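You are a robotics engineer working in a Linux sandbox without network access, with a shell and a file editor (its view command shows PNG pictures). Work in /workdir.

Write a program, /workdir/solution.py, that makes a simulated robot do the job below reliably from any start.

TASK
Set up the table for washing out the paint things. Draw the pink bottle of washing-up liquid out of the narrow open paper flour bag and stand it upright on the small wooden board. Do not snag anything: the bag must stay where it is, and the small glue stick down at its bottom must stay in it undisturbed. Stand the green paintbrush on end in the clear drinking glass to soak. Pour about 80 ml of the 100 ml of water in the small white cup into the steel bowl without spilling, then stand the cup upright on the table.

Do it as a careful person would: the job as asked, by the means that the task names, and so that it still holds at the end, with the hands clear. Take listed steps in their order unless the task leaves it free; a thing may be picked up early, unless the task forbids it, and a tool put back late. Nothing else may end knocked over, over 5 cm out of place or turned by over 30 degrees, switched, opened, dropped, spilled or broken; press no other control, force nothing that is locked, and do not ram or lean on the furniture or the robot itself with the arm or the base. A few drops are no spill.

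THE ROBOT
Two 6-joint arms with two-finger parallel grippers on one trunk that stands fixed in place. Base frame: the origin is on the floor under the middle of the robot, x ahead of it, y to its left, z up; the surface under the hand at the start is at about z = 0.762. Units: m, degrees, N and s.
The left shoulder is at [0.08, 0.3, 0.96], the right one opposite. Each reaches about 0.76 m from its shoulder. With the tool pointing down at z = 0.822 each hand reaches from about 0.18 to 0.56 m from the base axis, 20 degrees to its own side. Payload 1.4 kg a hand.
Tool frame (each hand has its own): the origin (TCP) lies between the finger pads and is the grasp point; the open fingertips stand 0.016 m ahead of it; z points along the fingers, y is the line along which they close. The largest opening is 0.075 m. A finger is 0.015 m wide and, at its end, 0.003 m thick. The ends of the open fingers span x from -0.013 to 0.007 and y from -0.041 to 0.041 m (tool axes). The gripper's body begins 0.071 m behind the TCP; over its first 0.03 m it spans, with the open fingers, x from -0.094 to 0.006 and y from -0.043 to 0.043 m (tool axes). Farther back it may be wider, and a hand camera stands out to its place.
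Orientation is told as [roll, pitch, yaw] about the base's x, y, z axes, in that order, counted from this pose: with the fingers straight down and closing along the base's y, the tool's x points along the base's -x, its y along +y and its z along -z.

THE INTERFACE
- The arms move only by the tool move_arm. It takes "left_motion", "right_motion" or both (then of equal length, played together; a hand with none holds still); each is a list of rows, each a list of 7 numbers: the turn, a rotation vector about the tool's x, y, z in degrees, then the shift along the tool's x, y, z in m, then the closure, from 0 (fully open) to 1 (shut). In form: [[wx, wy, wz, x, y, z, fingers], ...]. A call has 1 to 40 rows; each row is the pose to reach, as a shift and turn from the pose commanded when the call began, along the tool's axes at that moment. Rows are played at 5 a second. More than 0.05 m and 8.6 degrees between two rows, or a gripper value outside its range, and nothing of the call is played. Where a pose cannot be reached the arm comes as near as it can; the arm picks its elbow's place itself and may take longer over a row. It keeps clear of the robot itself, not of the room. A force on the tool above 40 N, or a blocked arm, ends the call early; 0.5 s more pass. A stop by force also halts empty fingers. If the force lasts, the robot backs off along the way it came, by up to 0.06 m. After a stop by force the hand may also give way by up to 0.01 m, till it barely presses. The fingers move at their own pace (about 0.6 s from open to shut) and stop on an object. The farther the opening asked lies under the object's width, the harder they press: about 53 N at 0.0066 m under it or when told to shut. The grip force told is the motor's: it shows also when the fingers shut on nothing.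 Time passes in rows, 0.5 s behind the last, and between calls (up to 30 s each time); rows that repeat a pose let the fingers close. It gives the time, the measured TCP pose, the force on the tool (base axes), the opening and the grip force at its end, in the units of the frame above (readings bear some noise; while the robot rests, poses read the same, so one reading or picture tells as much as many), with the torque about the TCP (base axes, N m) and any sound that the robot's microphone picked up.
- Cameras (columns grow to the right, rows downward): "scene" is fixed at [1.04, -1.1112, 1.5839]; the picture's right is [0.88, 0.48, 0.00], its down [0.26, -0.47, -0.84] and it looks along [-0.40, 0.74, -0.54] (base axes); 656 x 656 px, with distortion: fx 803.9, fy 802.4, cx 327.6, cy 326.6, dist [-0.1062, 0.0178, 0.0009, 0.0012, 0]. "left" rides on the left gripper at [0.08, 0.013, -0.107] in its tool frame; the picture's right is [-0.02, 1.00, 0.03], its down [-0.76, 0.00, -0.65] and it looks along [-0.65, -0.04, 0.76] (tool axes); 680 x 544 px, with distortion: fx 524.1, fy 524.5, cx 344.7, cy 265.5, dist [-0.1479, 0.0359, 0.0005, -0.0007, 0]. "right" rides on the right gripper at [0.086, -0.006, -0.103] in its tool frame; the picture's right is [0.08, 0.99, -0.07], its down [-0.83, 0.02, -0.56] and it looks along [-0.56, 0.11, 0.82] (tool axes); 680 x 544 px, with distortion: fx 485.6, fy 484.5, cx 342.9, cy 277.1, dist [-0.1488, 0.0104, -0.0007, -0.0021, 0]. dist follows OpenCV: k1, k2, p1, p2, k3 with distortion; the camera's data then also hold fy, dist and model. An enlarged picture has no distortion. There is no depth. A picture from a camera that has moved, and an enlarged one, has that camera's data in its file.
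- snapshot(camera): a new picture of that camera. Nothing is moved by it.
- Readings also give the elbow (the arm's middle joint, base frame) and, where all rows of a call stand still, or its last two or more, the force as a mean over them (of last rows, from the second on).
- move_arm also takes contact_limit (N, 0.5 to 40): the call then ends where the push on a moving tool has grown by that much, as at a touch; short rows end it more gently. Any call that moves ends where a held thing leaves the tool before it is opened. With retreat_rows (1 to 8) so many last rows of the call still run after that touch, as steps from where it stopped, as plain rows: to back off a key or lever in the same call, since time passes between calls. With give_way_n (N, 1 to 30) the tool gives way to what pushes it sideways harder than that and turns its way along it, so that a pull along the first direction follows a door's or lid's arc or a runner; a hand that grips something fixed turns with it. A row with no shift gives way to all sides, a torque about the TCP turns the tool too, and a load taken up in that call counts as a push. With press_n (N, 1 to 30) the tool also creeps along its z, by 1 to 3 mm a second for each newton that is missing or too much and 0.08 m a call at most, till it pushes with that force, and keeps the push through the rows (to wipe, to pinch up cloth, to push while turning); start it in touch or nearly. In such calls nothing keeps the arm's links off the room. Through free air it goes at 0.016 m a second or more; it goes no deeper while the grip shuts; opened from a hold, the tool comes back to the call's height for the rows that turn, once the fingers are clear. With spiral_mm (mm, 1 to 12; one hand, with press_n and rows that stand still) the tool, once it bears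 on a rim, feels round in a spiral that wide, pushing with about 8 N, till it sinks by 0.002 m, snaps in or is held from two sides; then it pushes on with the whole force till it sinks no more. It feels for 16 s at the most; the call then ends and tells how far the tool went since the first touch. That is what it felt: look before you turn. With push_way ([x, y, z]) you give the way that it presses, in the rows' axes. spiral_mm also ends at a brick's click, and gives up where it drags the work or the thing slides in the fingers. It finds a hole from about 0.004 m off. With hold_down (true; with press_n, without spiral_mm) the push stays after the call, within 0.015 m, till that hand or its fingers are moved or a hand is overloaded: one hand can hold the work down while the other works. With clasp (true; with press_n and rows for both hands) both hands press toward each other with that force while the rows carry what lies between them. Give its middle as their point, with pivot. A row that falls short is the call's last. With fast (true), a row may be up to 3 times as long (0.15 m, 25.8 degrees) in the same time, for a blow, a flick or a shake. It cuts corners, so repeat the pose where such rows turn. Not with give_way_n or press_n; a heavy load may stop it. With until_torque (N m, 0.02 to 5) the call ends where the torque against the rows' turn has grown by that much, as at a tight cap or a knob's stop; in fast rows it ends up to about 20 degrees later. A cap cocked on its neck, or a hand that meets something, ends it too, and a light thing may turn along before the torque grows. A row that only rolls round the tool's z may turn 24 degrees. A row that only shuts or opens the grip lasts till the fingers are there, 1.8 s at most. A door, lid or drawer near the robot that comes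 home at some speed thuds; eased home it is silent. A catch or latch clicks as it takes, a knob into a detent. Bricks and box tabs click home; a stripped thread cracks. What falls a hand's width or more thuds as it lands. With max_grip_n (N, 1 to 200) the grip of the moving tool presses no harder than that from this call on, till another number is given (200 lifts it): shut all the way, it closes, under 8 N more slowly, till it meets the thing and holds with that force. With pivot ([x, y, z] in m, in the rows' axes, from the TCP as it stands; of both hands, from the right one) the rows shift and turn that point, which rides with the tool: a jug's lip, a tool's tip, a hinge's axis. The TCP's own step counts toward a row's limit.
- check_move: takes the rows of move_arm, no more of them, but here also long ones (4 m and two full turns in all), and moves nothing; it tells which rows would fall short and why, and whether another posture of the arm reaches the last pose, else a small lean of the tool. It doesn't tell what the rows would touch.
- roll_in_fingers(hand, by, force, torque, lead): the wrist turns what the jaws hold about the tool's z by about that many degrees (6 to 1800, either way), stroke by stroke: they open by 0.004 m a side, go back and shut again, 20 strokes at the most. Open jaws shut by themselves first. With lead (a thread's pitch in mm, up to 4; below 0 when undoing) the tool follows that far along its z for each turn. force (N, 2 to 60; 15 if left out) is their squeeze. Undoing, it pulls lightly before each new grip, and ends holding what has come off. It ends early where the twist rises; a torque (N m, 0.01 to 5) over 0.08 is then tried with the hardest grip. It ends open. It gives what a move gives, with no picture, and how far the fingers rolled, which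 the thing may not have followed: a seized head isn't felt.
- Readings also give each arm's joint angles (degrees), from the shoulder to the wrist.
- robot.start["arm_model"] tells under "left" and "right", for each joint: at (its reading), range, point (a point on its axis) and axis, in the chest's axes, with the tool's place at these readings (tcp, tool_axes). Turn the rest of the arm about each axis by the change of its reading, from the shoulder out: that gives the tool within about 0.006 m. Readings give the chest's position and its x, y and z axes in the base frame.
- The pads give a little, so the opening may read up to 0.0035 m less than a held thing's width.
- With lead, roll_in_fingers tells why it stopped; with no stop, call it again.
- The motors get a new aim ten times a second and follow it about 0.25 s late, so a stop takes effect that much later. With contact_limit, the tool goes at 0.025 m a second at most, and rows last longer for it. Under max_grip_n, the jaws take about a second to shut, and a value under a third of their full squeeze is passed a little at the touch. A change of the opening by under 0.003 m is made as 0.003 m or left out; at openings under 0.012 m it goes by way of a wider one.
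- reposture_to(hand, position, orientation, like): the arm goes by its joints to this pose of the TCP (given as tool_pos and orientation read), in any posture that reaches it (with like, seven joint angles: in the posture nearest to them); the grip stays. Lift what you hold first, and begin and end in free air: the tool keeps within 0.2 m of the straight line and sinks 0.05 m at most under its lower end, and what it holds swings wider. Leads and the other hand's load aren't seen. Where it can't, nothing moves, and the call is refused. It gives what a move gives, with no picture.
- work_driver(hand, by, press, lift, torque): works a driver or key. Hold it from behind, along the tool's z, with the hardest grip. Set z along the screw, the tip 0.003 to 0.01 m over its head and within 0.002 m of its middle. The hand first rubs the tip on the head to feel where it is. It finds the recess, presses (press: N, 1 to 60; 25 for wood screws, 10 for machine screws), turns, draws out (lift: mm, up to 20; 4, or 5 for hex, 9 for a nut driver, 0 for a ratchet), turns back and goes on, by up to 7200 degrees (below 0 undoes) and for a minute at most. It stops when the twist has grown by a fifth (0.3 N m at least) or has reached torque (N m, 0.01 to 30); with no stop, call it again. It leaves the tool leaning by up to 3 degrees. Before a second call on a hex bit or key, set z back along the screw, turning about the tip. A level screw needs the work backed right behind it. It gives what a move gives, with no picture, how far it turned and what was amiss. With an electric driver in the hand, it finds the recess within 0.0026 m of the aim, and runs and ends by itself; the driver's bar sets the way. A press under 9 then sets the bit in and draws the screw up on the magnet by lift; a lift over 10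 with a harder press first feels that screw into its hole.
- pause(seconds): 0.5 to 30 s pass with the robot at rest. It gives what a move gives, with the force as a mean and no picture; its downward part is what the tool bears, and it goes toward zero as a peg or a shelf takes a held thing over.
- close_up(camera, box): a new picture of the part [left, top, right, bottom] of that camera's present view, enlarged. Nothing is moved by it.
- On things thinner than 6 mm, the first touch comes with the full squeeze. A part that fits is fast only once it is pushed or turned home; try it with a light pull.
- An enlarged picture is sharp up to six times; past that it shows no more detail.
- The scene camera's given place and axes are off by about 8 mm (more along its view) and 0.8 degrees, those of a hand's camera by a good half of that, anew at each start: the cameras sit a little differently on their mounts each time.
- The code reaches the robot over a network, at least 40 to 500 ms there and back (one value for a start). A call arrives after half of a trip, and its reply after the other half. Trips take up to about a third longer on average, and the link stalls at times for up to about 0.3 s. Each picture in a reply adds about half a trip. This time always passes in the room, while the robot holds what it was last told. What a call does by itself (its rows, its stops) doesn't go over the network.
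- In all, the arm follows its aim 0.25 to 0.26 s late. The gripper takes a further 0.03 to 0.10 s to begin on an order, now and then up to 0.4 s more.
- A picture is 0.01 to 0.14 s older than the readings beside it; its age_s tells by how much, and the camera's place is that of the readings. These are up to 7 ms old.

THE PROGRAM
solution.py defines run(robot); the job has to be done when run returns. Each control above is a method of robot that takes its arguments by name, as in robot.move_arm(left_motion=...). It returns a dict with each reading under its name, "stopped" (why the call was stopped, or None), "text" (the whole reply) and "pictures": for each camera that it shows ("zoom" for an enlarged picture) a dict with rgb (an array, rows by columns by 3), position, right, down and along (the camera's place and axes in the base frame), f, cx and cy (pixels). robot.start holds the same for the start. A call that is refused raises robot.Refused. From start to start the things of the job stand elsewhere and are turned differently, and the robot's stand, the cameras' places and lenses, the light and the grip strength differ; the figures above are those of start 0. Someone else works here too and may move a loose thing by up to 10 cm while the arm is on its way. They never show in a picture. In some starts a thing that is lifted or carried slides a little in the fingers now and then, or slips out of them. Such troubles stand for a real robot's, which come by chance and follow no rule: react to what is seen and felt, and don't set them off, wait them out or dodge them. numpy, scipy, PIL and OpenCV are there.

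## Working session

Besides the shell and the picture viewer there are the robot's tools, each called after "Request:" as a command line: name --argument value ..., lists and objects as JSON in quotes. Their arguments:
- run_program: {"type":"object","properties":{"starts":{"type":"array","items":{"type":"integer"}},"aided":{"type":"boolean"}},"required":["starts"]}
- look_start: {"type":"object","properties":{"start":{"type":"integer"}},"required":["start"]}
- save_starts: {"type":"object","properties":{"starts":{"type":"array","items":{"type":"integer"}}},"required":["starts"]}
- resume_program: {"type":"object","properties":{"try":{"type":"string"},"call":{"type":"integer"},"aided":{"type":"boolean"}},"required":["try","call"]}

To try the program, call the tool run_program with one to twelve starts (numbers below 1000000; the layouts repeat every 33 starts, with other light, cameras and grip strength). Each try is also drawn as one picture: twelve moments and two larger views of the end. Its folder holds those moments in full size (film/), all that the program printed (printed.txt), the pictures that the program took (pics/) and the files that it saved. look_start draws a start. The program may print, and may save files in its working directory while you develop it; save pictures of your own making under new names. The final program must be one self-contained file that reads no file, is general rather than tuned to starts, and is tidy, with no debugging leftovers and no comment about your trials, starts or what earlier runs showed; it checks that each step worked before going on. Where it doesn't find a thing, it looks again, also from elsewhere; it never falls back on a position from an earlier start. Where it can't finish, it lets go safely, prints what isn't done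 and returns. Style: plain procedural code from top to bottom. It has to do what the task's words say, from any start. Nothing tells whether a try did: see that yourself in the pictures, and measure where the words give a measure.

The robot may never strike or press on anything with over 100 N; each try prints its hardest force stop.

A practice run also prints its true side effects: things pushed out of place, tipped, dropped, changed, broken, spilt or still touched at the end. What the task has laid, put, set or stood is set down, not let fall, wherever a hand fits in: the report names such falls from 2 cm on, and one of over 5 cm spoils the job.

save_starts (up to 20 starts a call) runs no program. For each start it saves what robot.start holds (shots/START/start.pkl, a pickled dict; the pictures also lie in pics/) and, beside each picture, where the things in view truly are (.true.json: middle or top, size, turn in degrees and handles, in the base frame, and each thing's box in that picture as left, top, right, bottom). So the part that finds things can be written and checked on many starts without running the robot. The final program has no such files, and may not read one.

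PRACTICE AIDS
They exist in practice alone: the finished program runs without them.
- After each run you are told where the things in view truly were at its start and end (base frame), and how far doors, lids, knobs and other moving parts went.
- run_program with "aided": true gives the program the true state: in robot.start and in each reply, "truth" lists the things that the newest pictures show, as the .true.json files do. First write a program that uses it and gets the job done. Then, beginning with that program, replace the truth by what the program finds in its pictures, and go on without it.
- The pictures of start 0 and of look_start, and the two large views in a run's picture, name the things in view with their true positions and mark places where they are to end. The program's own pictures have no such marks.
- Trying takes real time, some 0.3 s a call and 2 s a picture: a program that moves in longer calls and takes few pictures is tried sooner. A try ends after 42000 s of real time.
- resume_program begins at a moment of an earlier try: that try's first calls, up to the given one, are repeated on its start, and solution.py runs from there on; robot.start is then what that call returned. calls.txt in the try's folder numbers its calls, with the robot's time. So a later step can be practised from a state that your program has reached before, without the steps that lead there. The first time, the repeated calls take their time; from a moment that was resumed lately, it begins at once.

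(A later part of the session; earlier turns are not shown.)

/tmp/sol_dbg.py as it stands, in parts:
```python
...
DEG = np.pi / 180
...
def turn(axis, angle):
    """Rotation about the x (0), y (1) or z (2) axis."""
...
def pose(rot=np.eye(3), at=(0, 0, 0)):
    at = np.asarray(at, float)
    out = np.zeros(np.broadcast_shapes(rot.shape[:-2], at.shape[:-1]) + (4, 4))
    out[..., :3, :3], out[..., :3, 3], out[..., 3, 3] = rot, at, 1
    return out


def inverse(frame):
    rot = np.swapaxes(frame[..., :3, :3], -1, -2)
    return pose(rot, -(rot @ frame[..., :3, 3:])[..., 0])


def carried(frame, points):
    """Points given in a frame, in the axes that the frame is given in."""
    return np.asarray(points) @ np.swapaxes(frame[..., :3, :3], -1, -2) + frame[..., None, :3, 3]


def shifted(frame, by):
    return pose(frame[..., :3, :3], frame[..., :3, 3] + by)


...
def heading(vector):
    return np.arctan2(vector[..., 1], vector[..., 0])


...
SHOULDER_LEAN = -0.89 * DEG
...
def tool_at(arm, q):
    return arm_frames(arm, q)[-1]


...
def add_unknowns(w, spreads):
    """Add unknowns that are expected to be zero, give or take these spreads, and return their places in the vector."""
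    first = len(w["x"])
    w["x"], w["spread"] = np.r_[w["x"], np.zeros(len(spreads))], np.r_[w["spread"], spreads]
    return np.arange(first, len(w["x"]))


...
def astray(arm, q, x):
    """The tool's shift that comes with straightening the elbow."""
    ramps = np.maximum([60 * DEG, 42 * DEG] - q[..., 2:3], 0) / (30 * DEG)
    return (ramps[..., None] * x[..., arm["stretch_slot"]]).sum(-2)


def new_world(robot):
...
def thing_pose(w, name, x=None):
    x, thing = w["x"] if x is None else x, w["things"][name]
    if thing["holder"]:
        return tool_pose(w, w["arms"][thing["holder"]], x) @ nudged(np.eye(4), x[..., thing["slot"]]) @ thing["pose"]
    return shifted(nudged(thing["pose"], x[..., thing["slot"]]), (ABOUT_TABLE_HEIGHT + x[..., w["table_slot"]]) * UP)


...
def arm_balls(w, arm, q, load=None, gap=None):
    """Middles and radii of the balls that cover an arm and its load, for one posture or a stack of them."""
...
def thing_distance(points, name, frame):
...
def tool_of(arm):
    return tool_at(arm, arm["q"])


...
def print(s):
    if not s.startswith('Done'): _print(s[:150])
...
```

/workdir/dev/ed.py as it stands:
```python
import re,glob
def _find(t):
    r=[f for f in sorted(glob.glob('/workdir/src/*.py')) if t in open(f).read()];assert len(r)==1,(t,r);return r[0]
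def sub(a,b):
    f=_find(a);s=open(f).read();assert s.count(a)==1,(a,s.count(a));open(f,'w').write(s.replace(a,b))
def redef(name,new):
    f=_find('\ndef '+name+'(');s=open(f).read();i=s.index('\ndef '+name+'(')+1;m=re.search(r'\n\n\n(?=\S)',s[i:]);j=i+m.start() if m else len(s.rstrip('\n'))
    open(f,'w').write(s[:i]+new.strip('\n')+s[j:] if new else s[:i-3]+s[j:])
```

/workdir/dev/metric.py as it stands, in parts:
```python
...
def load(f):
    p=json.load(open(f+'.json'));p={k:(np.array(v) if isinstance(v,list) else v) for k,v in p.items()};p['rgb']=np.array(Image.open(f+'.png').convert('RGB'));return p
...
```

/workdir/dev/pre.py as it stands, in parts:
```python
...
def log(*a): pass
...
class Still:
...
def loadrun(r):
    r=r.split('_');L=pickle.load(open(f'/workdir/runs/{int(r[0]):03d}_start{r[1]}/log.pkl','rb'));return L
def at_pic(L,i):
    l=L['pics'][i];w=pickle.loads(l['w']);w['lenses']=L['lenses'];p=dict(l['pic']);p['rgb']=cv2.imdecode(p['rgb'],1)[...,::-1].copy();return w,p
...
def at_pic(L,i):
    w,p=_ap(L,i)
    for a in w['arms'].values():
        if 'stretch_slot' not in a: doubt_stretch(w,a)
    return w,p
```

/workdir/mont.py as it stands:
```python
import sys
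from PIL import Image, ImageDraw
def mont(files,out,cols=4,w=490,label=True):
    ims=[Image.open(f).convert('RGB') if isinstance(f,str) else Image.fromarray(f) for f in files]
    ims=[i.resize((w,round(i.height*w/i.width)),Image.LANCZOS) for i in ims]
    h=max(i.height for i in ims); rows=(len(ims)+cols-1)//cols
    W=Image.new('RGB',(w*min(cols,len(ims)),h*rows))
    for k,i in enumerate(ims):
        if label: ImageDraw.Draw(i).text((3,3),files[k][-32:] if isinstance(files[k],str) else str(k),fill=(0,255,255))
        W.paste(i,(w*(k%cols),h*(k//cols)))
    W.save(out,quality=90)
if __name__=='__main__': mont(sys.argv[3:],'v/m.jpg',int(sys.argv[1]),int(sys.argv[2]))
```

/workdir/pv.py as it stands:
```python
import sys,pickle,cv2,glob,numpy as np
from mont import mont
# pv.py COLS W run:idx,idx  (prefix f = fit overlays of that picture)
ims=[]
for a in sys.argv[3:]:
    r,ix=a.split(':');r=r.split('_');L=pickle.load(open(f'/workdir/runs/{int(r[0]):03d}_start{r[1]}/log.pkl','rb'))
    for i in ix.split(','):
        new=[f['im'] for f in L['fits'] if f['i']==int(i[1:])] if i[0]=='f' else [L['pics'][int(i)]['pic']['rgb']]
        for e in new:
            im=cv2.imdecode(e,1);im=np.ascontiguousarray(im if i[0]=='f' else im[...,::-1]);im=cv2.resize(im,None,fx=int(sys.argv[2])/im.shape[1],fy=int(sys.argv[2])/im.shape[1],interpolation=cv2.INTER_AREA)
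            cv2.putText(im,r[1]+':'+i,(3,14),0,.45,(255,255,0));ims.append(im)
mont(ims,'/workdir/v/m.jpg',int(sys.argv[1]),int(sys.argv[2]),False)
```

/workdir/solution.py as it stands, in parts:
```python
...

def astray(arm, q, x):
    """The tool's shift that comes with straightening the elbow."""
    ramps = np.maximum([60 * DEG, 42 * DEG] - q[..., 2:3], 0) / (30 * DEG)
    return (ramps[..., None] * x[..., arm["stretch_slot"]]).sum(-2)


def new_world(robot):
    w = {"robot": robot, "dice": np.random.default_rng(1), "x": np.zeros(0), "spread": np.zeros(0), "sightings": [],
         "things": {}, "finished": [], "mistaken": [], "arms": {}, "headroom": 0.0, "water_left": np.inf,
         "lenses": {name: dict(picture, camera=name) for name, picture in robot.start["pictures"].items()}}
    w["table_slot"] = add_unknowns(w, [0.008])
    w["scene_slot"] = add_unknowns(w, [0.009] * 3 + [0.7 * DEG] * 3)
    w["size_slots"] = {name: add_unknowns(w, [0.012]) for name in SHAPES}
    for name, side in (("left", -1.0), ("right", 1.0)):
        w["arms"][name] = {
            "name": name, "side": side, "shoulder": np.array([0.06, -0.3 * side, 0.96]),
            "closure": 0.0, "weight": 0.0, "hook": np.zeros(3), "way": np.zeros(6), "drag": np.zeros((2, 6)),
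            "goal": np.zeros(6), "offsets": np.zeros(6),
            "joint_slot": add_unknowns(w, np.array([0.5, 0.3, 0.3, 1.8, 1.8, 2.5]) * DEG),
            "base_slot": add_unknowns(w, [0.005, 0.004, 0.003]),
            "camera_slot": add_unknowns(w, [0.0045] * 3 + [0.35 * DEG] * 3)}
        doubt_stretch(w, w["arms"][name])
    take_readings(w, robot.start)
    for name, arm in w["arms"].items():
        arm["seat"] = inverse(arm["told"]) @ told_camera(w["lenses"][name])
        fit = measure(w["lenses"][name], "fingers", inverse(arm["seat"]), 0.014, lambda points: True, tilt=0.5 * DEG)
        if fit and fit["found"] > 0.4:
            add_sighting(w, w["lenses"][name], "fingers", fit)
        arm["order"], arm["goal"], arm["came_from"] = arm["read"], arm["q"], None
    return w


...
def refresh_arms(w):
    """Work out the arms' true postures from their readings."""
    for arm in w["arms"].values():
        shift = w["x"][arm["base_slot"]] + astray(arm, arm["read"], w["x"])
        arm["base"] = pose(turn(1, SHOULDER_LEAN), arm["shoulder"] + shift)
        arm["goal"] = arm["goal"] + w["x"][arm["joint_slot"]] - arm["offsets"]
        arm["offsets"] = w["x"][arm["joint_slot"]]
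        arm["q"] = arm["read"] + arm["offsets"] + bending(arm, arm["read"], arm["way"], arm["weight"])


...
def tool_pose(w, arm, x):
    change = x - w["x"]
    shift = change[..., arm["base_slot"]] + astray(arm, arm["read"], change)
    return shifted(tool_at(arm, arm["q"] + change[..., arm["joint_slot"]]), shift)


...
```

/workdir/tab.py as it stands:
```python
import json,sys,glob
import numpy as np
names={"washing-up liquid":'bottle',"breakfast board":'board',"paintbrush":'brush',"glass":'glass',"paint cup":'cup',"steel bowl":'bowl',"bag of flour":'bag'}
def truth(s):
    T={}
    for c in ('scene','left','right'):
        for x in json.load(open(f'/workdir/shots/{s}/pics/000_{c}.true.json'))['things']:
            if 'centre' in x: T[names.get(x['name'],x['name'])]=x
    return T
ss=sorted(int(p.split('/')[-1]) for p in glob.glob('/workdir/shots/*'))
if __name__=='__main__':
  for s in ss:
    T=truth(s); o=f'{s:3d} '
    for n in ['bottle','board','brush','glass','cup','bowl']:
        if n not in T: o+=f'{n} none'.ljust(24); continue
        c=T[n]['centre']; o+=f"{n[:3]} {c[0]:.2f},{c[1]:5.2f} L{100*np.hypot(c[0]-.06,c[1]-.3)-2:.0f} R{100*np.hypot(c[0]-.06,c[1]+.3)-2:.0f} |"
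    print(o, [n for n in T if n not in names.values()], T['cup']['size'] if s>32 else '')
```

```bash
cd /workdir && cat dev/ova.py; python3 pv.py 3 440 17_60:87,88,90,105,106,107; cat > /tmp/h.py <<'E'
exec(open('/workdir/dev/pre.py').read())
np.set_printoptions(precision=1)
L=loadrun('17_60')
for i in (2,14,24,32,86,87,88,100,105,106,110):
    w,p=at_pic(L,i);a=w['arms']['right'];P,r=arm_balls(w,a,a['q']);B=thing_pose(w,'bag')
    d=thing_distance(P,'bag',B)-r;k=d.argmin();t=L['pics'][i]['truth'].get('bag')
    print(i,'bag',B[:3,3]*1000,'%.0f'%(heading(B[:3,0])/DEG),t and (t['centre'],t['yaw'],t['size']),'clr %.1f'%(1000*d[k]),k,carried(inverse(tool_of(a)),P[k:k+1])[0]*1000,'off',a['offsets']/DEG,w['x'][a['base_slot']]*1000)
E
python3 /tmp/h.py
```

```text
exec(open('/workdir/dev/pre.py').read())
ims=[]
for s in sys.argv[3:]:
  r,ix=s.split(':');L=loadrun(r)
  for i in map(int,ix.split(',')):
    w,p=at_pic(L,i);im=p['rgb'];eye=inverse(camera_pose(w,p,w['x']))
    def dots(P,c):
        for a in pixels(p,carried(eye,P)): cv2.circle(im,tuple(np.round(a*8).astype(int).tolist()),12,c,-1,cv2.LINE_AA,3)
    for a in w['arms'].values():
        F=arm_frames(a,a['q']);dots(np.array([f[:3,3] for f in F]),(255,0,0));dots(carried(F[-1],hand_balls(w,a,a['gap'])[[0,1,2,3,-1],:3]),(0,255,0))
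    for n in w['things']:
        fr=thing_pose(w,n);dots(carried(fr,edge_points(n,inverse(eye@fr)[:3,3])[0][::3]),(0,255,255))
    cv2.putText(im,f'{r}:{i}',(3,20),0,.7,(255,255,0));ims.append(im)
mont(ims,'/workdir/v/m.jpg',int(sys.argv[1]),int(sys.argv[2]),False)
2 bag [541.5  84.5 761.8] 93 ([0.551, 0.083, 0.853], -89.0, [0.121, 0.081, 0.188]) clr 372.1 12 [ 5.  38.4 14. ] off [0. 0. 0. 0. 0. 0.] [0. 0. 0.]
14 bag [560.1  91.7 757.8] 93 ([0.551, 0.083, 0.853], -89.0, [0.121, 0.081, 0.188]) clr 352.9 14 [-9.  38.5 14. ] off [ 0.2 -0.2 -0.2 -6.6  0.6 -0.8] [-7.5 -0.2  1.3]
24 bag [565.7  87.5 758.9] 92 ([0.551, 0.083, 0.853], -89.0, [0.121, 0.081, 0.188]) clr 408.9 14 [-9.  38.4 14. ] off [ 0.6 -0.3 -0.2 -6.7  1.7  0.2] [-11.4   2.2   0.3]
32 bag [565.5  87.  758.9] 92 ([0.551, 0.083, 0.853], -89.0, [0.121, 0.081, 0.188]) clr 394.2 14 [-9.  38.4 14. ] off [ 0.7 -0.3 -0.2 -6.7  1.7  0.2] [-11.3   2.    0.2]
86 bag [566.3  86.5 756.7] 91 ([0.551, 0.083, 0.853], -89.0, [0.121, 0.081, 0.188]) clr 123.2 14 [-9.  38.5 14. ] off [ 0.5 -0.2  0.  -6.7  2.2  0.3] [-11.    2.1   1.4]
87 bag [566.3  86.2 756.9] 91 ([0.551, 0.083, 0.853], -89.0, [0.121, 0.081, 0.188]) clr 8.1 24 [-36.   43.5 -34. ] off [ 0.6 -0.1  0.  -6.8  2.3  0.4] [-11.1   2.4   1.5]
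88 bag [565.   85.8 757.5] 91 ([0.556, 0.085, 0.853], -84.0, [0.121, 0.081, 0.188]) clr 5.4 30 [-30.   45.3 -58. ] off [ 0.5 -0.1 -0.2 -6.3  2.1  0.2] [-9.9  2.6  1.4]
100 bag [564.6  85.4 757.4] 91 ([0.562, 0.086, 0.853], -78.0, [0.121, 0.081, 0.188]) clr 6.4 30 [-30.   45.2 -58. ] off [ 0.4 -0.1 -0.2 -6.1  2.1  0.1] [-9.5  2.9  1.5]
105 bag [564.4  85.3 757.6] 91 ([0.563, 0.088, 0.853], -77.0, [0.121, 0.081, 0.188]) clr 13.7 28 [ -1.   46.2 -63. ] off [ 0.4 -0.  -0.2 -6.1  2.1  0.1] [-9.4  3.   1.5]
106 bag [564.4  85.3 757.6] 91 ([0.563, 0.088, 0.853], -77.0, [0.121, 0.081, 0.188]) clr 14.1 28 [ -1.   46.2 -63. ] off [ 0.4 -0.  -0.2 -6.1  2.1  0.1] [-9.4  3.   1.5]
110 bag [564.4  85.3 757.6] 91 ([0.563, 0.089, 0.853], -76.0, [0.121, 0.081, 0.188]) clr 388.8 14 [-9.  38.5 14. ] off [ 0.4 -0.  -0.2 -6.1  2.1  0.1] [-9.4  3.   1.5]
```

View /workdir/v/m.jpg

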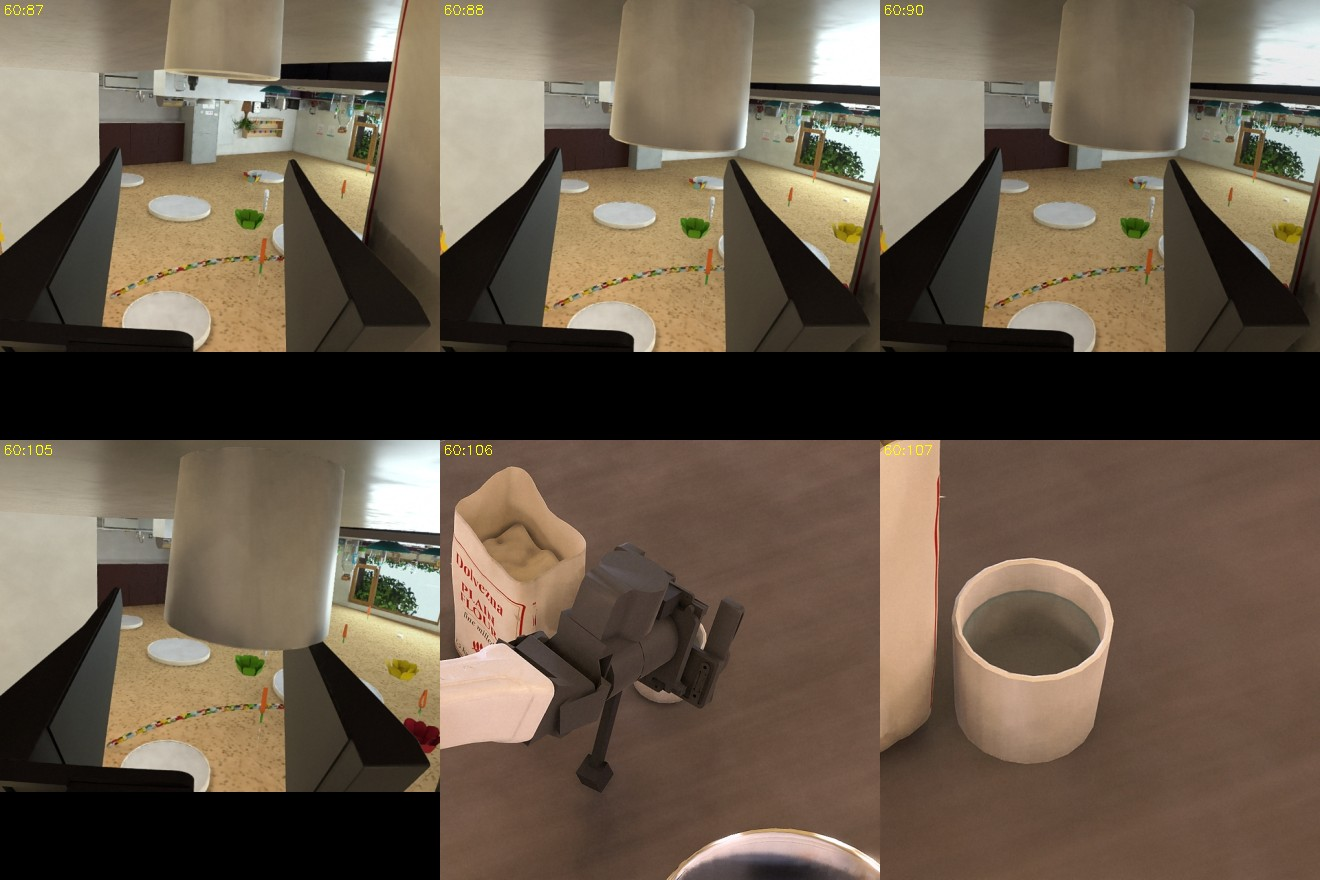

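```bash
cd /workdir && cat > /tmp/h.py <<'E'
exec(open('/workdir/dev/pre.py').read())
np.set_printoptions(precision=1)
R=[]
for d in sorted(glob.glob('runs/01[67]_*')):
    L=pickle.load(open(d+'/log.pkl','rb'));w,p=at_pic(L,len(L['pics'])-1)
    tr={}
    for l in L['pics']: tr.update(l['truth'])
    e=np.mean([(thing_pose(w,n)[:2,3]-tr[n]['centre'][:2])*1000 for n in ('bowl','board','glass') if n in w['things'] and n in tr],0)
    o=f"{d[10:]:9s} e{e}"
    for a in w['arms'].values():
        R.append(np.r_[a['side'],a['offsets']/DEG,w['x'][a['base_slot']]*1000-np.r_[e,0],w['x'][a['camera_slot']]*np.repeat([1000,1/DEG],3)])
        o+=f" | {a['offsets']/DEG} {R[-1][7:10]}"
    print(' '.join(o.split()))
R=np.array(R);np.set_printoptions(precision=2)
print(R.mean(0));print(R.std(0));print(np.corrcoef(R.T)[7:10])
E
python3 /tmp/h.py
```

```text
tart34 e[ 2.6 -0.6] | [ 0.2 -0. -0.1 -1. 1.3 -0.5] [-3.3 -1.1 0.5] | [ 0.5 0.1 0.3 0.2 1.4 -1.7] [2.5 2. 0.8]
tart36 e[-0.9 0. ] | [ 0.4 0.2 0.1 0.6 2.8 -3.9] [ 2.1 -2.7 -0. ] | [ 0. -0.1 0.1 -0.2 0.6 3.2] [1. 0.7 0.9]
tart41 e[-10.6 1.5] | [ 0.2 -0.1 -0. 0.2 0.1 -1.6] [ 4.3 -1.7 0.9] | [-0. -0.2 0.4 4.7 -0.3 -1.5] [21.9 -0.1 -3.1]
tart44 e[-3.4 2.1] | [-0.1 0.2 0.2 0.2 0.9 -2. ] [ 3.2 -4.4 1.3] | [-0.3 0.1 -0. 0.3 -1.1 3.5] [ 3.5 -2.9 -0.5]
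tart47 e[2.2 7. ] | [-0.2 -0. 0.1 2.8 1.4 -5.9] [ 7.4 -9.1 -0.8] | [ 0.1 -0.1 -0.1 -2.3 -0.6 1.8] [-8.7 -5.8 1.8]
tart48 e[-6.4 2.3] | [ 0.3 0.1 0.1 2.4 1.8 -0.2] [ 6.6 -3.8 -0.5] | [-0.5 0.1 0.1 2.3 -2.1 0.5] [10.8 -4.2 -0.5]
tart52 e[-9.9 -1.2] | [-0.1 -0.1 0. 0.8 -0.3 2.5] [ 5.8 0.7 -0. ] | [-0.5 0.1 -0.4 4.7 -0.8 0.1] [17.8 1.7 -0.7]
tart53 e[ 8.8 -0.7] | [ 0.2 0. -0. -1.6 1.3 0.7] [-5.9 -1. -0.4] | [-0.3 0. 0.3 -2.3 -0.2 0. ] [-8.2 0.7 1.2]
tart54 e[5. 1.7] | [-0. -0. -0. -0.5 0.3 -0.4] [-3.1 -0.4 -0.8] | [-0.6 0. 0. -0.7 -2.3 2. ] [-1.5 -5.3 0.9]
tart55 e[-4.1 2.1] | [ 0.1 0.2 -0. -0.4 -0.1 -1.6] [ 2.4 0.1 -0.2] | [ 0.1 0.1 0.2 1.8 -0. 0.4] [ 9.6 -1.3 -1.3]
tart57 e[-4.3 4.9] | [ 0.1 0.3 0.2 2.8 0.1 -3.2] [ 7.2 -7.9 -2.2] | [ 0.4 0.1 -0. 0.1 0.6 -0.2] [ 1.7 -0.8 1.4]
tart58 e[12.5 -3. ] | [-0. -0.1 -0.1 -3.4 -0.9 -1.9] [-13.1 3.3 1.3] | [-0.4 -0. -0.1 -2.8 -0.6 0. ] [-12.9 1.5 -0. ]
tart165 e[-9.5 -4.7] | [-0.3 -0. 0.1 2.3 -1.7 -0.6] [12.7 4.3 -1.8] | [ 0.4 0.2 -0. 1.2 1.5 -4.2] [6.5 5.7 0.1]
tart50 e[-2.8 -1.4] | [ 0. -0.1 -0. 1.3 0.2 0.8] [5.6 1.9 0.7] | [-0.2 0.1 0.2 0.6 -0.6 -1.7] [4.5 0.2 0.3]
tart59 e[-3.3 -0.7] | [ 0.2 0.2 0.1 -1.1 0.5 2.7] [-2.1 0. 1.5] | [-0.1 0.1 0.3 0.9 -0. 2.3] [ 8.3 0.2 -0.7]
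tart60 e[13.7 0.7] | [ 0. 0.3 0.1 -2.4 0.1 -1.2] [-7. -2.6 -2. ] | [ 0.5 0. 0.1 -6.6 2.4 0. ] [-24.3 3.1 2.2]
tart61 e[-13.3 -1.3] | [-0.4 -0. 0.1 2.5 -0.2 2.5] [ 8. 2.3 -0.9] | [ 0.2 0.1 0.2 4.4 1.7 -2.4] [18.6 4.1 -0.5]
tart63 e[ 0.7 -5.5] | [ 0.6 -0.1 0.2 -4.3 -0. 1.7] [-14.9 6.6 2.3] | [ 0.1 0. 0.1 2.6 1.5 -1.7] [ 9.1 6.7 -2.9]
tart64 e[-2.5 4. ] | [-0.4 0.2 0.1 2. -0.1 -2.3] [ 7.7 -5.7 -1. ] | [-0.3 -0. -0.1 -2.5 -2.1 -2.1] [-5.2 -3.2 -0.4]
tart65 e[ 5.7 -6.3] | [ 0.3 0. -0. -4.1 -0.4 -2. ] [-12.7 4.8 0.1] | [-0.9 0. 0.3 0.7 -0.8 -2.8] [ 4.1 7.9 -1.3]
tart71 e[0.8 6.4] | [ 0.6 -0.1 -0. -0.4 3.9 -2.8] [ -2.7 -10.5 -0.7] | [ 0.1 -0.1 0.1 -0.8 -0.9 0.2] [-1.8 -4.8 -0.8]
tart75 e[-4.8 0.1] | [-0.2 0.1 0. 2.3 -0.6 2. ] [ 8.8 1.1 -0.6] | [ 0.4 0.1 0.3 0. 0.9 -1.2] [ 4.3 -0.2 0.4]
tart84 e[-2.8 -3.7] | [-0.3 -0.1 0.1 -0.3 -2.2 0. ] [ 2.6 4.1 -0.9] | [0.3 0.1 0. 0.8 2.7 1.2] [2.6 6.2 0.4]
tart95 e[1.6 4.9] | [-0.1 0. 0. 3.3 1.7 3.7] [11.3 -5.3 -3.7] | [ 0.6 0. 0.1 -4.8 1.4 2.5] [-15.7 -3.5 1.9]
[ 0.    0.01  0.04  0.08  0.13  0.25 -0.32  1.66 -0.38 -0.17 -0.31  0.91 -0.05 -0.05  0.03 -0.05]
[1.   0.34 0.12 0.14 2.45 1.34 2.15 9.24 4.17 1.33 3.94 2.2  4.92 0.22 0.25 0.11]
[[ 0.04 -0.33  0.2   0.15  0.98 -0.08 -0.12  1.   -0.03 -0.62 -0.12  0.19 -0.1   0.22  0.25 -0.35]
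 [ 0.18 -0.   -0.09  0.12 -0.09 -0.09  0.07 -0.03  1.    0.11 -0.02  0.08  0.23  0.06  0.08  0.01]
 [ 0.12  0.36 -0.09 -0.13 -0.65  0.07  0.17 -0.62  0.11  1.   -0.06 -0.12  0.06 -0.12 -0.22  0.2 ]]
```

```bash
cd /workdir && cat >> /tmp/h.py <<'E'
pickle.dump(R,open('/tmp/R.pkl','wb'))
E
python3 /tmp/h.py >/dev/null; cat > /tmp/h2.py <<'E'
exec(open('/workdir/dev/pre.py').read())
R=pickle.load(open('/tmp/R.pkl','rb'));w=new_world(Still(0))
for a in w['arms'].values():
    r=R[R[:,0]==a['side']];q=a['read']
    pred=-(tool_at(a,q+r[:,1:7]*DEG)-tool_at(a,q))[:,:3,3]*1000
    print(a['name'],'std',r[:,7:10].std(0),'resid',(r[:,7:10]-pred).mean(0),(r[:,7:10]-pred).std(0),'slope',[round(np.polyfit(pred[:,k],r[:,7+k],1)[0],2) for k in range(3)],'corr',[round(np.corrcoef(pred[:,k],r[:,7+k])[0,1],2) for k in range(3)])
    print(-(tool_at(a,q+np.eye(6)*DEG)-tool_at(a,q))[:,:3,3].T*1000)
    A=np.c_[r[:,1:7],np.ones(len(r))];c=np.linalg.lstsq(A,r[:,7:10],rcond=None)[0];print(c.T,(A@c-r[:,7:10]).std(0))
E
python3 /tmp/h2.py
```

```text
left std [7.58 4.38 1.31] resid [ 0.3   0.21 -0.4 ] [2.75 2.28 1.54] slope [np.float64(0.79), np.float64(0.94), np.float64(0.36)] corr [np.float64(0.97), np.float64(0.86), np.float64(0.44)]
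[[ 0.06  1.27  5.4   4.2  -0.01  0.  ]
 [ 5.9  -0.01 -0.03 -0.02 -2.9   0.77]
 [ 0.    5.56  3.52 -0.72 -0.04  0.  ]]
[[ 1.28  1.76 -1.76  3.5  -0.95  0.09  1.12]
 [ 4.52 -3.5  -3.66 -0.44 -2.53  0.59  0.47]
 [ 1.24 -1.73  1.8  -0.24 -0.11 -0.01 -0.34]] [1.68 1.97 1.03]
right std [10.63  3.8   1.32] resid [ 1.14 -0.05 -0.14] [1.8  1.19 1.38] slope [np.float64(0.91), np.float64(1.13), np.float64(0.48)] corr [np.float64(0.99), np.float64(0.96), np.float64(0.65)]
[[ 0.07  1.28  5.41  4.2  -0.   -0.  ]
 [-5.91  0.    0.01  0.01  2.9  -0.77]
 [ 0.    5.57  3.52 -0.71 -0.01 -0.  ]]
[[ 3.22  3.52  5.08  3.89 -1.14  0.03  1.21]
 [-9.44  1.23 -0.57  0.08  3.78 -0.67 -0.21]
 [ 0.84  3.94 -0.97 -0.33 -0.05  0.11  0.01]] [1.18 0.74 0.75]
```

```bash
cd /workdir && cat > /tmp/h3.py <<'E'
exec(open('/workdir/dev/pre.py').read())
w0=new_world(Still(0));J={n:(tool_at(a,a['read']+np.eye(6)*1e-4)-tool_at(a,a['read']))[:,:3,3].T/1e-4 for n,a in w0['arms'].items()}
W=[]
for d in sorted(glob.glob('runs/01[67]_*')):
    L=pickle.load(open(d+'/log.pkl','rb'));w=pickle.loads(L['pics'][-1]['w']);W.append(w)
for coupled in (0,1):
    G=[]
    for w in W:
        g={'scene_p':w['scene_slot'][:3],'scene_r':w['scene_slot'][3:],'table':w['table_slot']}
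        for n,s in w['size_slots'].items(): g['size_'+n]=s
        A=list(w['arms'].values())
        for k in range(6): g[f'j{k+1}']=np.array([a['joint_slot'][k] for a in A]);g[f'cam{k}']=np.array([a['camera_slot'][k] for a in A])
        for k in range(3): g[f'b{k}']=np.array([a['base_slot'][k] for a in A])
        G.append(g)
    S={k:W[0]['spread'][v[0]] for k,v in G[0].items()}
    for it in range(25):
        acc={k:[] for k in S};ll=0;mf=0
        for w,g in zip(W,G):
            n=len(w['x']);sp=w['spread'].copy()
            for k in S: sp[g[k]]=S[k]
            T=np.eye(n)
            if coupled:
                for nm,a in w['arms'].items(): T[np.ix_(a['base_slot'],a['joint_slot'])]=-J[nm]
            M=np.zeros((n,n));b=np.zeros(n)
            for s in w['sightings']:
                M[np.ix_(s['slots'],s['slots'])]+=s['trust']*s['rows'].T@s['rows'];b[s['slots']]+=s['trust']*s['rows'].T@s['values']
            T=T*sp;H=T.T@M@T+np.eye(n);C=np.linalg.inv(H);u=C@T.T@b;x=T@u;m=u@u
            for s in w['sightings']:
                e=((s['rows']@x[s['slots']]-s['values'])**2).sum();s['trust']=1/(1+e/12);m+=12*np.log1p(e/12)
            ll+=m+np.linalg.slogdet(H)[1];mf+=m
            for k in S: acc[k].append([(u[g[k]]**2).sum(),(1-np.diag(C)[g[k]]).sum()])
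        if it in(0,24): print(coupled,it,'nll %.1f misfit %.1f'%(ll/len(W),mf/len(W)),' '.join(f"{k} {v/DEG if k[0]=='j' or k in('scene_r','cam3','cam4','cam5') else v*1000:.2f}" for k,v in S.items()))
        for k in S: a=np.sum(acc[k],0);S[k]*=np.sqrt(a[0]/max(a[1],1e-9))**.7
E
python3 /tmp/h3.py
```

```text
0 0 nll 929.9 misfit 361.1 scene_p 9.00 scene_r 0.70 table 8.00 size_cup 12.00 size_bowl 12.00 size_glass 12.00 size_bottle 12.00 size_board 12.00 size_brush 12.00 size_bag 12.00 size_fingers 12.00 j1 0.50 cam0 4.50 j2 0.30 cam1 4.50 j3 0.30 cam2 4.50 j4 1.80 cam3 0.35 j5 1.80 cam4 0.35 j6 2.50 cam5 0.35 b0 5.00 b1 4.00 b2 3.00
0 24 nll 913.5 misfit 367.7 scene_p 7.88 scene_r 0.50 table 5.05 size_cup 1.84 size_bowl 3.41 size_glass 9.24 size_bottle 12.79 size_board 2.09 size_brush 0.43 size_bag 27.60 size_fingers 10.74 j1 0.38 cam0 4.02 j2 0.02 cam1 2.45 j3 0.23 cam2 5.00 j4 2.50 cam3 0.26 j5 1.34 cam4 0.28 j6 2.23 cam5 0.02 b0 7.67 b1 1.35 b2 1.72
1 0 nll 927.2 misfit 359.3 scene_p 9.00 scene_r 0.70 table 8.00 size_cup 12.00 size_bowl 12.00 size_glass 12.00 size_bottle 12.00 size_board 12.00 size_brush 12.00 size_bag 12.00 size_fingers 12.00 j1 0.50 cam0 4.50 j2 0.30 cam1 4.50 j3 0.30 cam2 4.50 j4 1.80 cam3 0.35 j5 1.80 cam4 0.35 j6 2.50 cam5 0.35 b0 5.00 b1 4.00 b2 3.00
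1 24 nll 909.4 misfit 368.9 scene_p 7.05 scene_r 0.51 table 4.82 size_cup 1.58 size_bowl 3.65 size_glass 8.89 size_bottle 12.32 size_board 2.10 size_brush 0.74 size_bag 27.20 size_fingers 11.15 j1 0.30 cam0 4.04 j2 0.02 cam1 2.47 j3 0.26 cam2 5.06 j4 2.53 cam3 0.26 j5 1.36 cam4 0.28 j6 2.25 cam5 0.03 b0 4.39 b1 0.75 b2 0.07
```

```bash
cd /workdir && sed -i 's/for coupled in (0,1)/for coupled in (1,)/' /tmp/h3.py && python3 - <<'E'
s=open('/tmp/h3.py').read()
s=s.replace("W.append(w)","W.append(w);w['tr']={};[w['tr'].update(l['truth']) for l in L['pics']]")
s=s.replace("            ll+=m+","""            if it==24:
                w['x']=x;z=u*sp;tr=w['tr'];e=np.mean([(thing_pose(w,n)[:2,3]-tr[n]['centre'][:2])*1000 for n in ('bowl','board','glass') if n in w['things'] and n in tr],0)
                OUT.append(np.r_[e,[v for a in w['arms'].values() for v in (z[a['base_slot']][0]*1000,z[a['joint_slot']][3]/DEG)],[1000*z[v[0]] for v in w['size_slots'].values()]])
            ll+=m+""")
open('/tmp/h4.py','w').write('OUT=[]\n'+s+'\nOUT=np.array(OUT);np.set_printoptions(precision=1);print(list(W[0]["size_slots"]));print(OUT);print(OUT.mean(0),OUT.std(0))')
E
python3 /tmp/h4.py | tail -27
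```

```text
1 24 nll 909.4 misfit 368.9 scene_p 7.05 scene_r 0.51 table 4.82 size_cup 1.58 size_bowl 3.65 size_glass 8.89 size_bottle 12.32 size_board 2.10 size_brush 0.74 size_bag 27.20 size_fingers 11.15 j1 0.30 cam0 4.04 j2 0.02 cam1 2.47 j3 0.26 cam2 5.06 j4 2.53 cam3 0.26 j5 1.36 cam4 0.28 j6 2.25 cam5 0.03 b0 4.39 b1 0.75 b2 0.07
['cup', 'bowl', 'glass', 'bottle', 'board', 'brush', 'bag', 'fingers']
[[ 2.5  0.2  2.2 -1.2  3.   0.2  1.  -1.8  6.4 10.9 -0.4 -0.2 26.   4. ]
 [-0.5 -1.7 -1.1  1.1  1.1 -0.2  1.6 -1.9  8.9 12.7 -1.4 -0.2 17.5  7.4]
 [-5.3  1.1 -3.8 -0.1 -5.   4.8  0.3 -4.2 11.2 12.7  0.3 -0.1 54.1  8.4]
 [-2.6  0.2 -2.5  0.3  0.5  0.4  1.2 -1.6  5.6 10.5 -0.3 -0.2 15.   9.8]
 [ 2.6  0.4 -0.5  2.8  3.5 -2.4 -0.1 -0.8 11.3 11.7 -0.2 -0.2 29.3  1.1]
 [-2.2  1.1 -4.3  2.7 -1.5  2.4  1.1 -4.1  7.8 15.1 -2.2 -0.  32.2  4.5]
 [-4.8  0.1 -4.6  0.9 -4.7  4.7  1.3  0.2  8.1 12.1 -3.5 -0.4  5.6  6. ]
 [ 5.3  0.2  5.1 -1.6  5.7 -2.3  2.5 -3.9 12.  15.6 -1.7  0.  22.5 10.5]
 [ 3.8  0.8  2.3 -0.5  5.4 -0.7  0.2 -3.2  7.  12.5 -0.3  0.1 40.1  6.6]
 [-2.4  0.5  0.3 -0.3 -1.3  1.9  1.1 -8.7 10.9 12.8 -1.3 -0.  33.7  8.2]
 [-2.3  1.  -2.2  3.7 -1.7  0.1  0.4  2.5  9.2 14.6 -1.  -0.  20.8  5.8]
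 [ 5.8 -1.2  6.  -3.6  5.3 -2.8  1.  -3.8  9.5 11.9 -0.3  0.  18.8 10.6]
 [-5.3 -1.7 -1.6  2.4 -5.   1.3  0.2 -5.3 12.9 10.7 -1.9 -0.2 18.9 12.5]
 [-0.6 -0.2  0.1  1.2  0.2  0.7  0.1 -3.3  2.1  8.  -0.5  0.1 15.4  8.2]
 [-2.5  1.  -2.5 -1.1  0.4  0.9 -2.3 -4.   4.8  8.7 -2.   0.3 27.1  8.7]
 [ 4.8  0.8  7.7 -2.   6.2 -6.6 -1.6 -1.6  1.9  8.6 -2.9  0.1 11.5  9.7]
 [-6.2  0.4 -6.9  2.6 -7.3  4.5  2.7 -2.4  7.3 12.  -0.3  0.1 35.6 10.5]
 [-1.1 -0.9 -0.1 -4.3 -2.   2.7  0.5 -3.6 11.4 15.5  0.  -0.2 32.3  9.2]
 [-2.6  0.8 -3.7  2.1  2.4 -2.5 -0.8 -1.6  5.1  7.9  0.6 -0.2 19.8 17. ]
 [ 2.9 -1.4  3.7 -4.1  3.9  0.7  0.9 -0.1  8.6  7.6 -0.4 -0.1 22.8  8.7]
 [ 0.2  1.5 -1.8 -0.4  1.2 -0.7 -0.8 -1.8  5.8 13.6 -0.2 -0.1 32.4  5.5]
 [-1.7  0.3 -1.2  2.3 -0.3  0.1 -0.7 -1.6 12.  13.4  0.7  0.1 37.5 16.5]
 [-2.  -0.7  2.  -0.3 -3.7  0.8  0.6  0.1  8.8 15.8 -3.  -0.3 -2.5 10.9]
 [ 0.9  0.3  0.1  3.4  2.3 -4.8  0.  -5.  10.  11.6 -1.3 -0.3 20.4  1.6]]
[-0.6  0.1 -0.3  0.3  0.4  0.1  0.4 -2.6  8.3 11.9 -1.  -0.1 24.4  8.4] [ 3.4  0.9  3.5  2.3  3.7  2.7  1.1  2.2  3.   2.4  1.1  0.2 11.7  3.8]
```

```bash
cd /workdir && python3 - <<'E'
exec(open('dev/ed.py').read())
redef('astray','''def astray(arm, q, x):
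    """The whole arm's shift: what makes up for the joints' offsets where it was zeroed, and what a straight elbow adds."""
    ramps = np.maximum([60 * DEG, 42 * DEG] - q[..., 2:3], 0) / (30 * DEG)
    zeroing = x[..., arm["base_slot"]] - x[..., arm["joint_slot"]] @ arm["zeroed_at"]
    return zeroing + (ramps[..., None] * x[..., arm["stretch_slot"]]).sum(-2)''')
sub('''"goal": np.zeros(6), "offsets": np.zeros(6),
            "joint_slot": add_unknowns(w, np.array([0.5, 0.3, 0.3, 1.8, 1.8, 2.5]) * DEG),
            "base_slot": add_unknowns(w, [0.005, 0.004, 0.003]),
            "camera_slot": add_unknowns(w, [0.0045] * 3 + [0.35 * DEG] * 3)}''','''"goal": np.zeros(6), "offsets": np.zeros(6), "zeroed_at": np.zeros((6, 3)),
            "joint_slot": add_unknowns(w, np.array([0.4, 0.25, 0.3, 2.8, 1.8, 2.5]) * DEG),
            "base_slot": add_unknowns(w, [0.0015] * 3),
            "camera_slot": add_unknowns(w, [0.0045] * 3 + [0.35 * DEG] * 3)}''')
sub('''        arm["seat"] = inverse(arm["told"])''','''        arm["zeroed_at"] = (tool_at(arm, arm["q"] + 1e-5 * np.eye(6)) - tool_at(arm, arm["q"]))[:, :3, 3] / 1e-5
        arm["seat"] = inverse(arm["told"])''')
sub('''        shift = w["x"][arm["base_slot"]] + astray(arm, arm["read"], w["x"])
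        arm["base"] = pose(turn(1, SHOULDER_LEAN), arm["shoulder"] + shift)''','''        arm["base"] = pose(turn(1, SHOULDER_LEAN), arm["shoulder"] + astray(arm, arm["read"], w["x"]))''')
sub('''    shift = change[..., arm["base_slot"]] + astray(arm, arm["read"], change)
    return shifted(tool_at(arm, arm["q"] + change[..., arm["joint_slot"]]), shift)''','''    return shifted(tool_at(arm, arm["q"] + change[..., arm["joint_slot"]]), astray(arm, arm["read"], change))''')
E
cat > /tmp/h.py <<'E'
import pickle,glob,collections
S=collections.defaultdict(collections.Counter)
for d in sorted(glob.glob('/workdir/runs/01[67]_*')):
    L=pickle.load(open(d+'/log.pkl','rb'));tr={}
    for l in L['pics'][:20]: tr.update(l['truth'])
    for n,t in tr.items(): S[n][tuple(t['size'])]+=1
for n in S: print(n,S[n])
E
python3 /tmp/h.py; ./lg 17_59 1 200 all | head -120
```

```text
bottle Counter({(0.078, 0.05, 0.225): 24})
board Counter({(0.11, 0.18, 0.012): 24})
brush Counter({(0.202, 0.018, 0.013): 24})
cup Counter({(0.068, 0.068, 0.06): 24})
bowl Counter({(0.22, 0.22, 0.092): 24})
glass Counter({(0.077, 0.073, 0.096): 17})
bag Counter({(0.121, 0.081, 0.188): 23})
 9 . 1 scene bag 0.57 misfit 2 
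 9 . 2 scene bowl 0.85 misfit 4 
 9 . 3 scene board 0.59 misfit 1 
 9 . 4 scene bottle poor 0.15
 9 . 5 scene bottle poor 0.17
 9 . 6 scene bottle poor 0.16
 9 . 7 scene bottle poor 0.18
 9 . 8 scene bottle 0.77 misfit 1 
 9 . 9 scene cup 0.88 misfit 0 
 9 . 10 scene brush 0.79 misfit 0 
 9 . 11 scene glass poor 0.37
 9 . 12 scene glass 0.74 misfit 0 
 21 . 13 left board 0.86 misfit 4 
 21 . 13 left bottle 0.67 misfit 5 
 21 . 13 left brush 0.83 misfit 3 
 24 . 14 left bowl 0.84 misfit 2 
 24 . 14 left bottle 0.56 misfit 2 
 24 . 14 left glass 0.63 misfit 1 
 27 . 15 right bowl 0.85 misfit 2 
 27 . 15 right cup 0.88 misfit 1 
 27 . 15 right brush 0.69 misfit 1 
 30 . 16 right bowl 0.84 misfit 4 
 30 . 16 right bottle 0.72 misfit 2 
 30 . 16 right glass 0.66 misfit 0 
 35 . 18 left bag poor 0.16
 35 MISTAKEN bag [620.9 756.7 757.4]
 35 . 20 scene bag poor 0.50
 39 . 21 right bowl 0.83 misfit 1 
 39 . 21 right board 0.83 misfit 1 
 39 . 21 right glass 0.69 misfit 1 
 39 . 21 right brush 0.83 misfit 1 
 39 . 23 right bag poor 0.38
 39 . 24 right bag poor 0.42
 39 . 25 right bag poor 0.49
 39 . 26 right bag poor 0.36
 44 . 27 right cup 0.87 misfit 3 
 44 . 27 right glass 0.64 misfit 1 
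 44 . 29 right bag poor 0.52
 44 . 30 right bag poor 0.42
 44 . 31 right bag poor 0.42
 44 . 32 right bag poor 0.53
 51 . 33 left bottle 0.58 misfit 7 
 51 . 33 left glass 0.65 misfit 1 
 51 . 35 left bag poor 0.48
 51 . 36 left bag poor 0.42
 51 . 37 left bag poor 0.36
 51 . 38 left bag poor 0.31
 56 . 39 left board 0.85 misfit 1 
 56 . 39 left cup 0.84 misfit 1 
 56 . 39 left bottle poor 0.47
 56 . 39 left glass 0.64 misfit 3 
 56 . 39 left brush 0.80 misfit 0 
 56 . 41 left bag none
 56 . 42 left bag poor 0.42
 56 . 43 left bag poor 0.29
 56 . 44 left bag poor 0.25
 62 . 45 right cup 0.85 misfit 1 
 62 . 47 right bag poor 0.31
 62 . 48 right bag none
 62 . 49 right bag poor 0.37
 62 . 50 right bag none
 68 . 51 right bowl 0.86 misfit 1 
 68 . 53 right bag poor 0.32
 68 . 54 right bag poor 0.38
 68 . 55 right bag poor 0.28
 68 . 56 right bag poor 0.31
 75 . 57 left board 0.86 misfit 2 
 75 . 59 left bag poor 0.39
 75 . 60 left bag poor 0.30
 75 . 61 left bag poor 0.37
 75 . 62 left bag poor 0.36
 81 . 63 left board 0.84 misfit 2 
 81 . 65 left bag poor 0.37
 81 . 66 left bag poor 0.31
 81 . 67 left bag none
 81 . 68 left bag poor 0.27
 86 . 69 right bowl 0.83 misfit 6 
 86 . 69 right cup 0.87 misfit 1 
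 86 . 71 right bag poor 0.14
 86 . 72 right bag poor 0.36
 86 . 73 right bag poor 0.24
 86 . 74 right bag poor 0.08
 92 . 75 right bowl 0.86 misfit 0 
 92 . 75 right glass 0.67 misfit 2 
 92 . 77 right bag poor 0.26
 92 . 78 right bag poor 0.25
 92 . 79 right bag poor 0.36
 92 . 80 right bag poor 0.27
101 . 81 left board 0.84 misfit 0 
101 . 83 left bag none
101 . 84 left bag poor 0.29
101 . 85 left bag poor 0.26
101 . 86 left bag poor 0.30
101 things bowl [-4 2 2] board [-4 -3 2] bottle [-5 -1 0] cup [-2 2 2] brush [-3 -3 2] glass [-5 0 2]
101 == bottle_onto_board
101 . 87 scene board 0.83 misfit 0 
101 . 88 scene bottle 0.78 misfit 1 
101 . 89 scene bowl 0.84 misfit 0 
101 . 89 scene board 0.81 misfit 2 
101 . 89 scene cup 0.87 misfit 3 
101 . 89 scene bottle 0.77 misfit 4 
101 . 89 scene glass 0.67 misfit 2 
101 . 89 scene brush 0.76 misfit 5 
101 . 90 scene board 0.83 misfit 0 
101 TROUBLE bottle_onto_board the bag was not found
110 . 92 scene bag 0.57 misfit 9 
114 . 93 left board 0.85 misfit 1 
114 . 93 left glass 0.67 misfit 8 
114 . 93 left brush 0.82 misfit 2 
117 . 94 left bowl 0.81 misfit 2 
117 . 94 left bottle 0.73 misfit 2 
117 . 94 left glass poor 0.51
120 . 95 right bowl 0.85 misfit 2 
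120 . 95 right cup 0.88 misfit 1 
123 . 96 right bowl 0.85 misfit 2 
123 . 96 right glass 0.67 misfit 0 
128 . 98 left bag poor 0.21
128 MISTAKEN bag [626.1 763.7 757.8]
128 . 100 scene bag poor 0.51
133 . 101 right bowl 0.85 misfit 1 
```

```bash
cd /workdir && python3 pv.py 4 330 17_59:0,f1,f20,f25,f29,f32,f35,f42,22,28,34,40; ./lg 17_59 200 620 | grep -v draw | head -30
```

```text
216 MISTAKEN bag [628. 762.8 758. ]
226 things bowl [-4 1 2] board [-4 -4 2] bottle [-4 -2 1] cup [-3 2 3] brush [-4 -2 3] glass [-6 -1 2] bag [-46 -55 2]
226 == bottle_onto_board
242 not confirmed: bag {'scene': 'gone', 'left': 'gone', 'right': 'unclear'}
242 TROUBLE bottle_onto_board the bag is no longer where it was
270 MISTAKEN bag [628. 756.3 757.9]
275 things bowl [-4 2 2] board [-4 -4 2] bottle [-4 -2 1] cup [-3 2 2] brush [-4 -2 3] glass [-6 -1 2] bag [21 62 2]
275 == bottle_onto_board
288 not confirmed: bag {'scene': 'gone', 'left': 'gone', 'right': 'unclear'}
299 TROUBLE bottle_onto_board no way was found to take and use the bottle
299 == bottle_onto_board
332 plan bottle left 2.54 direct [ 17.9 45.4 87.9 -37.2 89.3 0.2]
355 at grip off [ 0.2 0.3 0.2 -0.2 0. 0.1] gap 74.9 #269 err [-4.4 -2.4 0.8] tilt 0 0 bag [0.689, 0.079, 0.849] 0
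364 extra weight 0.35
381 grip change [ 0.2 0. -0.1] off [ 0.8 -0.4 -4.4 0.2 0.5 0.1] gap 29.7 #278 err [-4.4 -2.7 -1. ] tilt 0 1 bag [0.689, 0.079, 0.849] 0
391 grip change [0. 0. 0.] off [ 0.6 -0.1 0. 0. -0.2 -0.2] gap 29.7 #285 err [-5.9 -5.6 -1.9] tilt 0 0 bag [0.689, 0.079, 0.849] 0
400 down off [-0.5 1.5 -0.9 -0.1 -0.1 0.2] gap 29.7 #286 err [-5.3 -5.2 -1.2] tilt 0 0 bag [0.689, 0.079, 0.849] 0
408 == brush_into_glass
408 plan brush left 2.06 direct [23.9 56.9 68.5 52. 95.2 60.3]
435 at grip off [ 1.4 -2. 2.9 -0.1 -0.4 0.2] gap 39.9 #298 err [-3.5 -2.4 1.6] tilt 0 0
443 lifted off [-2.8 0.6 -3.5 0.3 0.6 0.4] gap 11.5 #299 err [-3.6 -3.4 0.6] tilt 4 1
443 grip change [-0.7 1.3 -0.2] off [-2.8 0.6 -3.5 0.3 0.6 0.4] gap 11.5 #302 err [-3.2 -2.4 -0.8] tilt 4 1
453 grip change [-1. 3.7 0.2] off [-0.3 -1.4 -1. 0.1 0.3 -0.1] gap 11.5 #309 err [-3.4 -1.9 0.3] tilt 90 90
470 leaning off [-0.1 0.4 4. -0.4 -0.2 -0.2] gap 11.5 #310 err [-3.2 -3. 1.6] tilt 95 94
491 == pour_water
494 level picture 316
494 water step 0.15 43.75 ml 99.15
500 plan cup right 3.03 direct [ 6.7 15.4 157. -32.8 129.4 35.9]
526 at grip off [-1.3 -0.1 -0.7 -0.1 0.3 -0. ] gap 74.9 #326 err [-1.9 1.4 0.5] tilt 0 0
532 extra weight 0.71
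```

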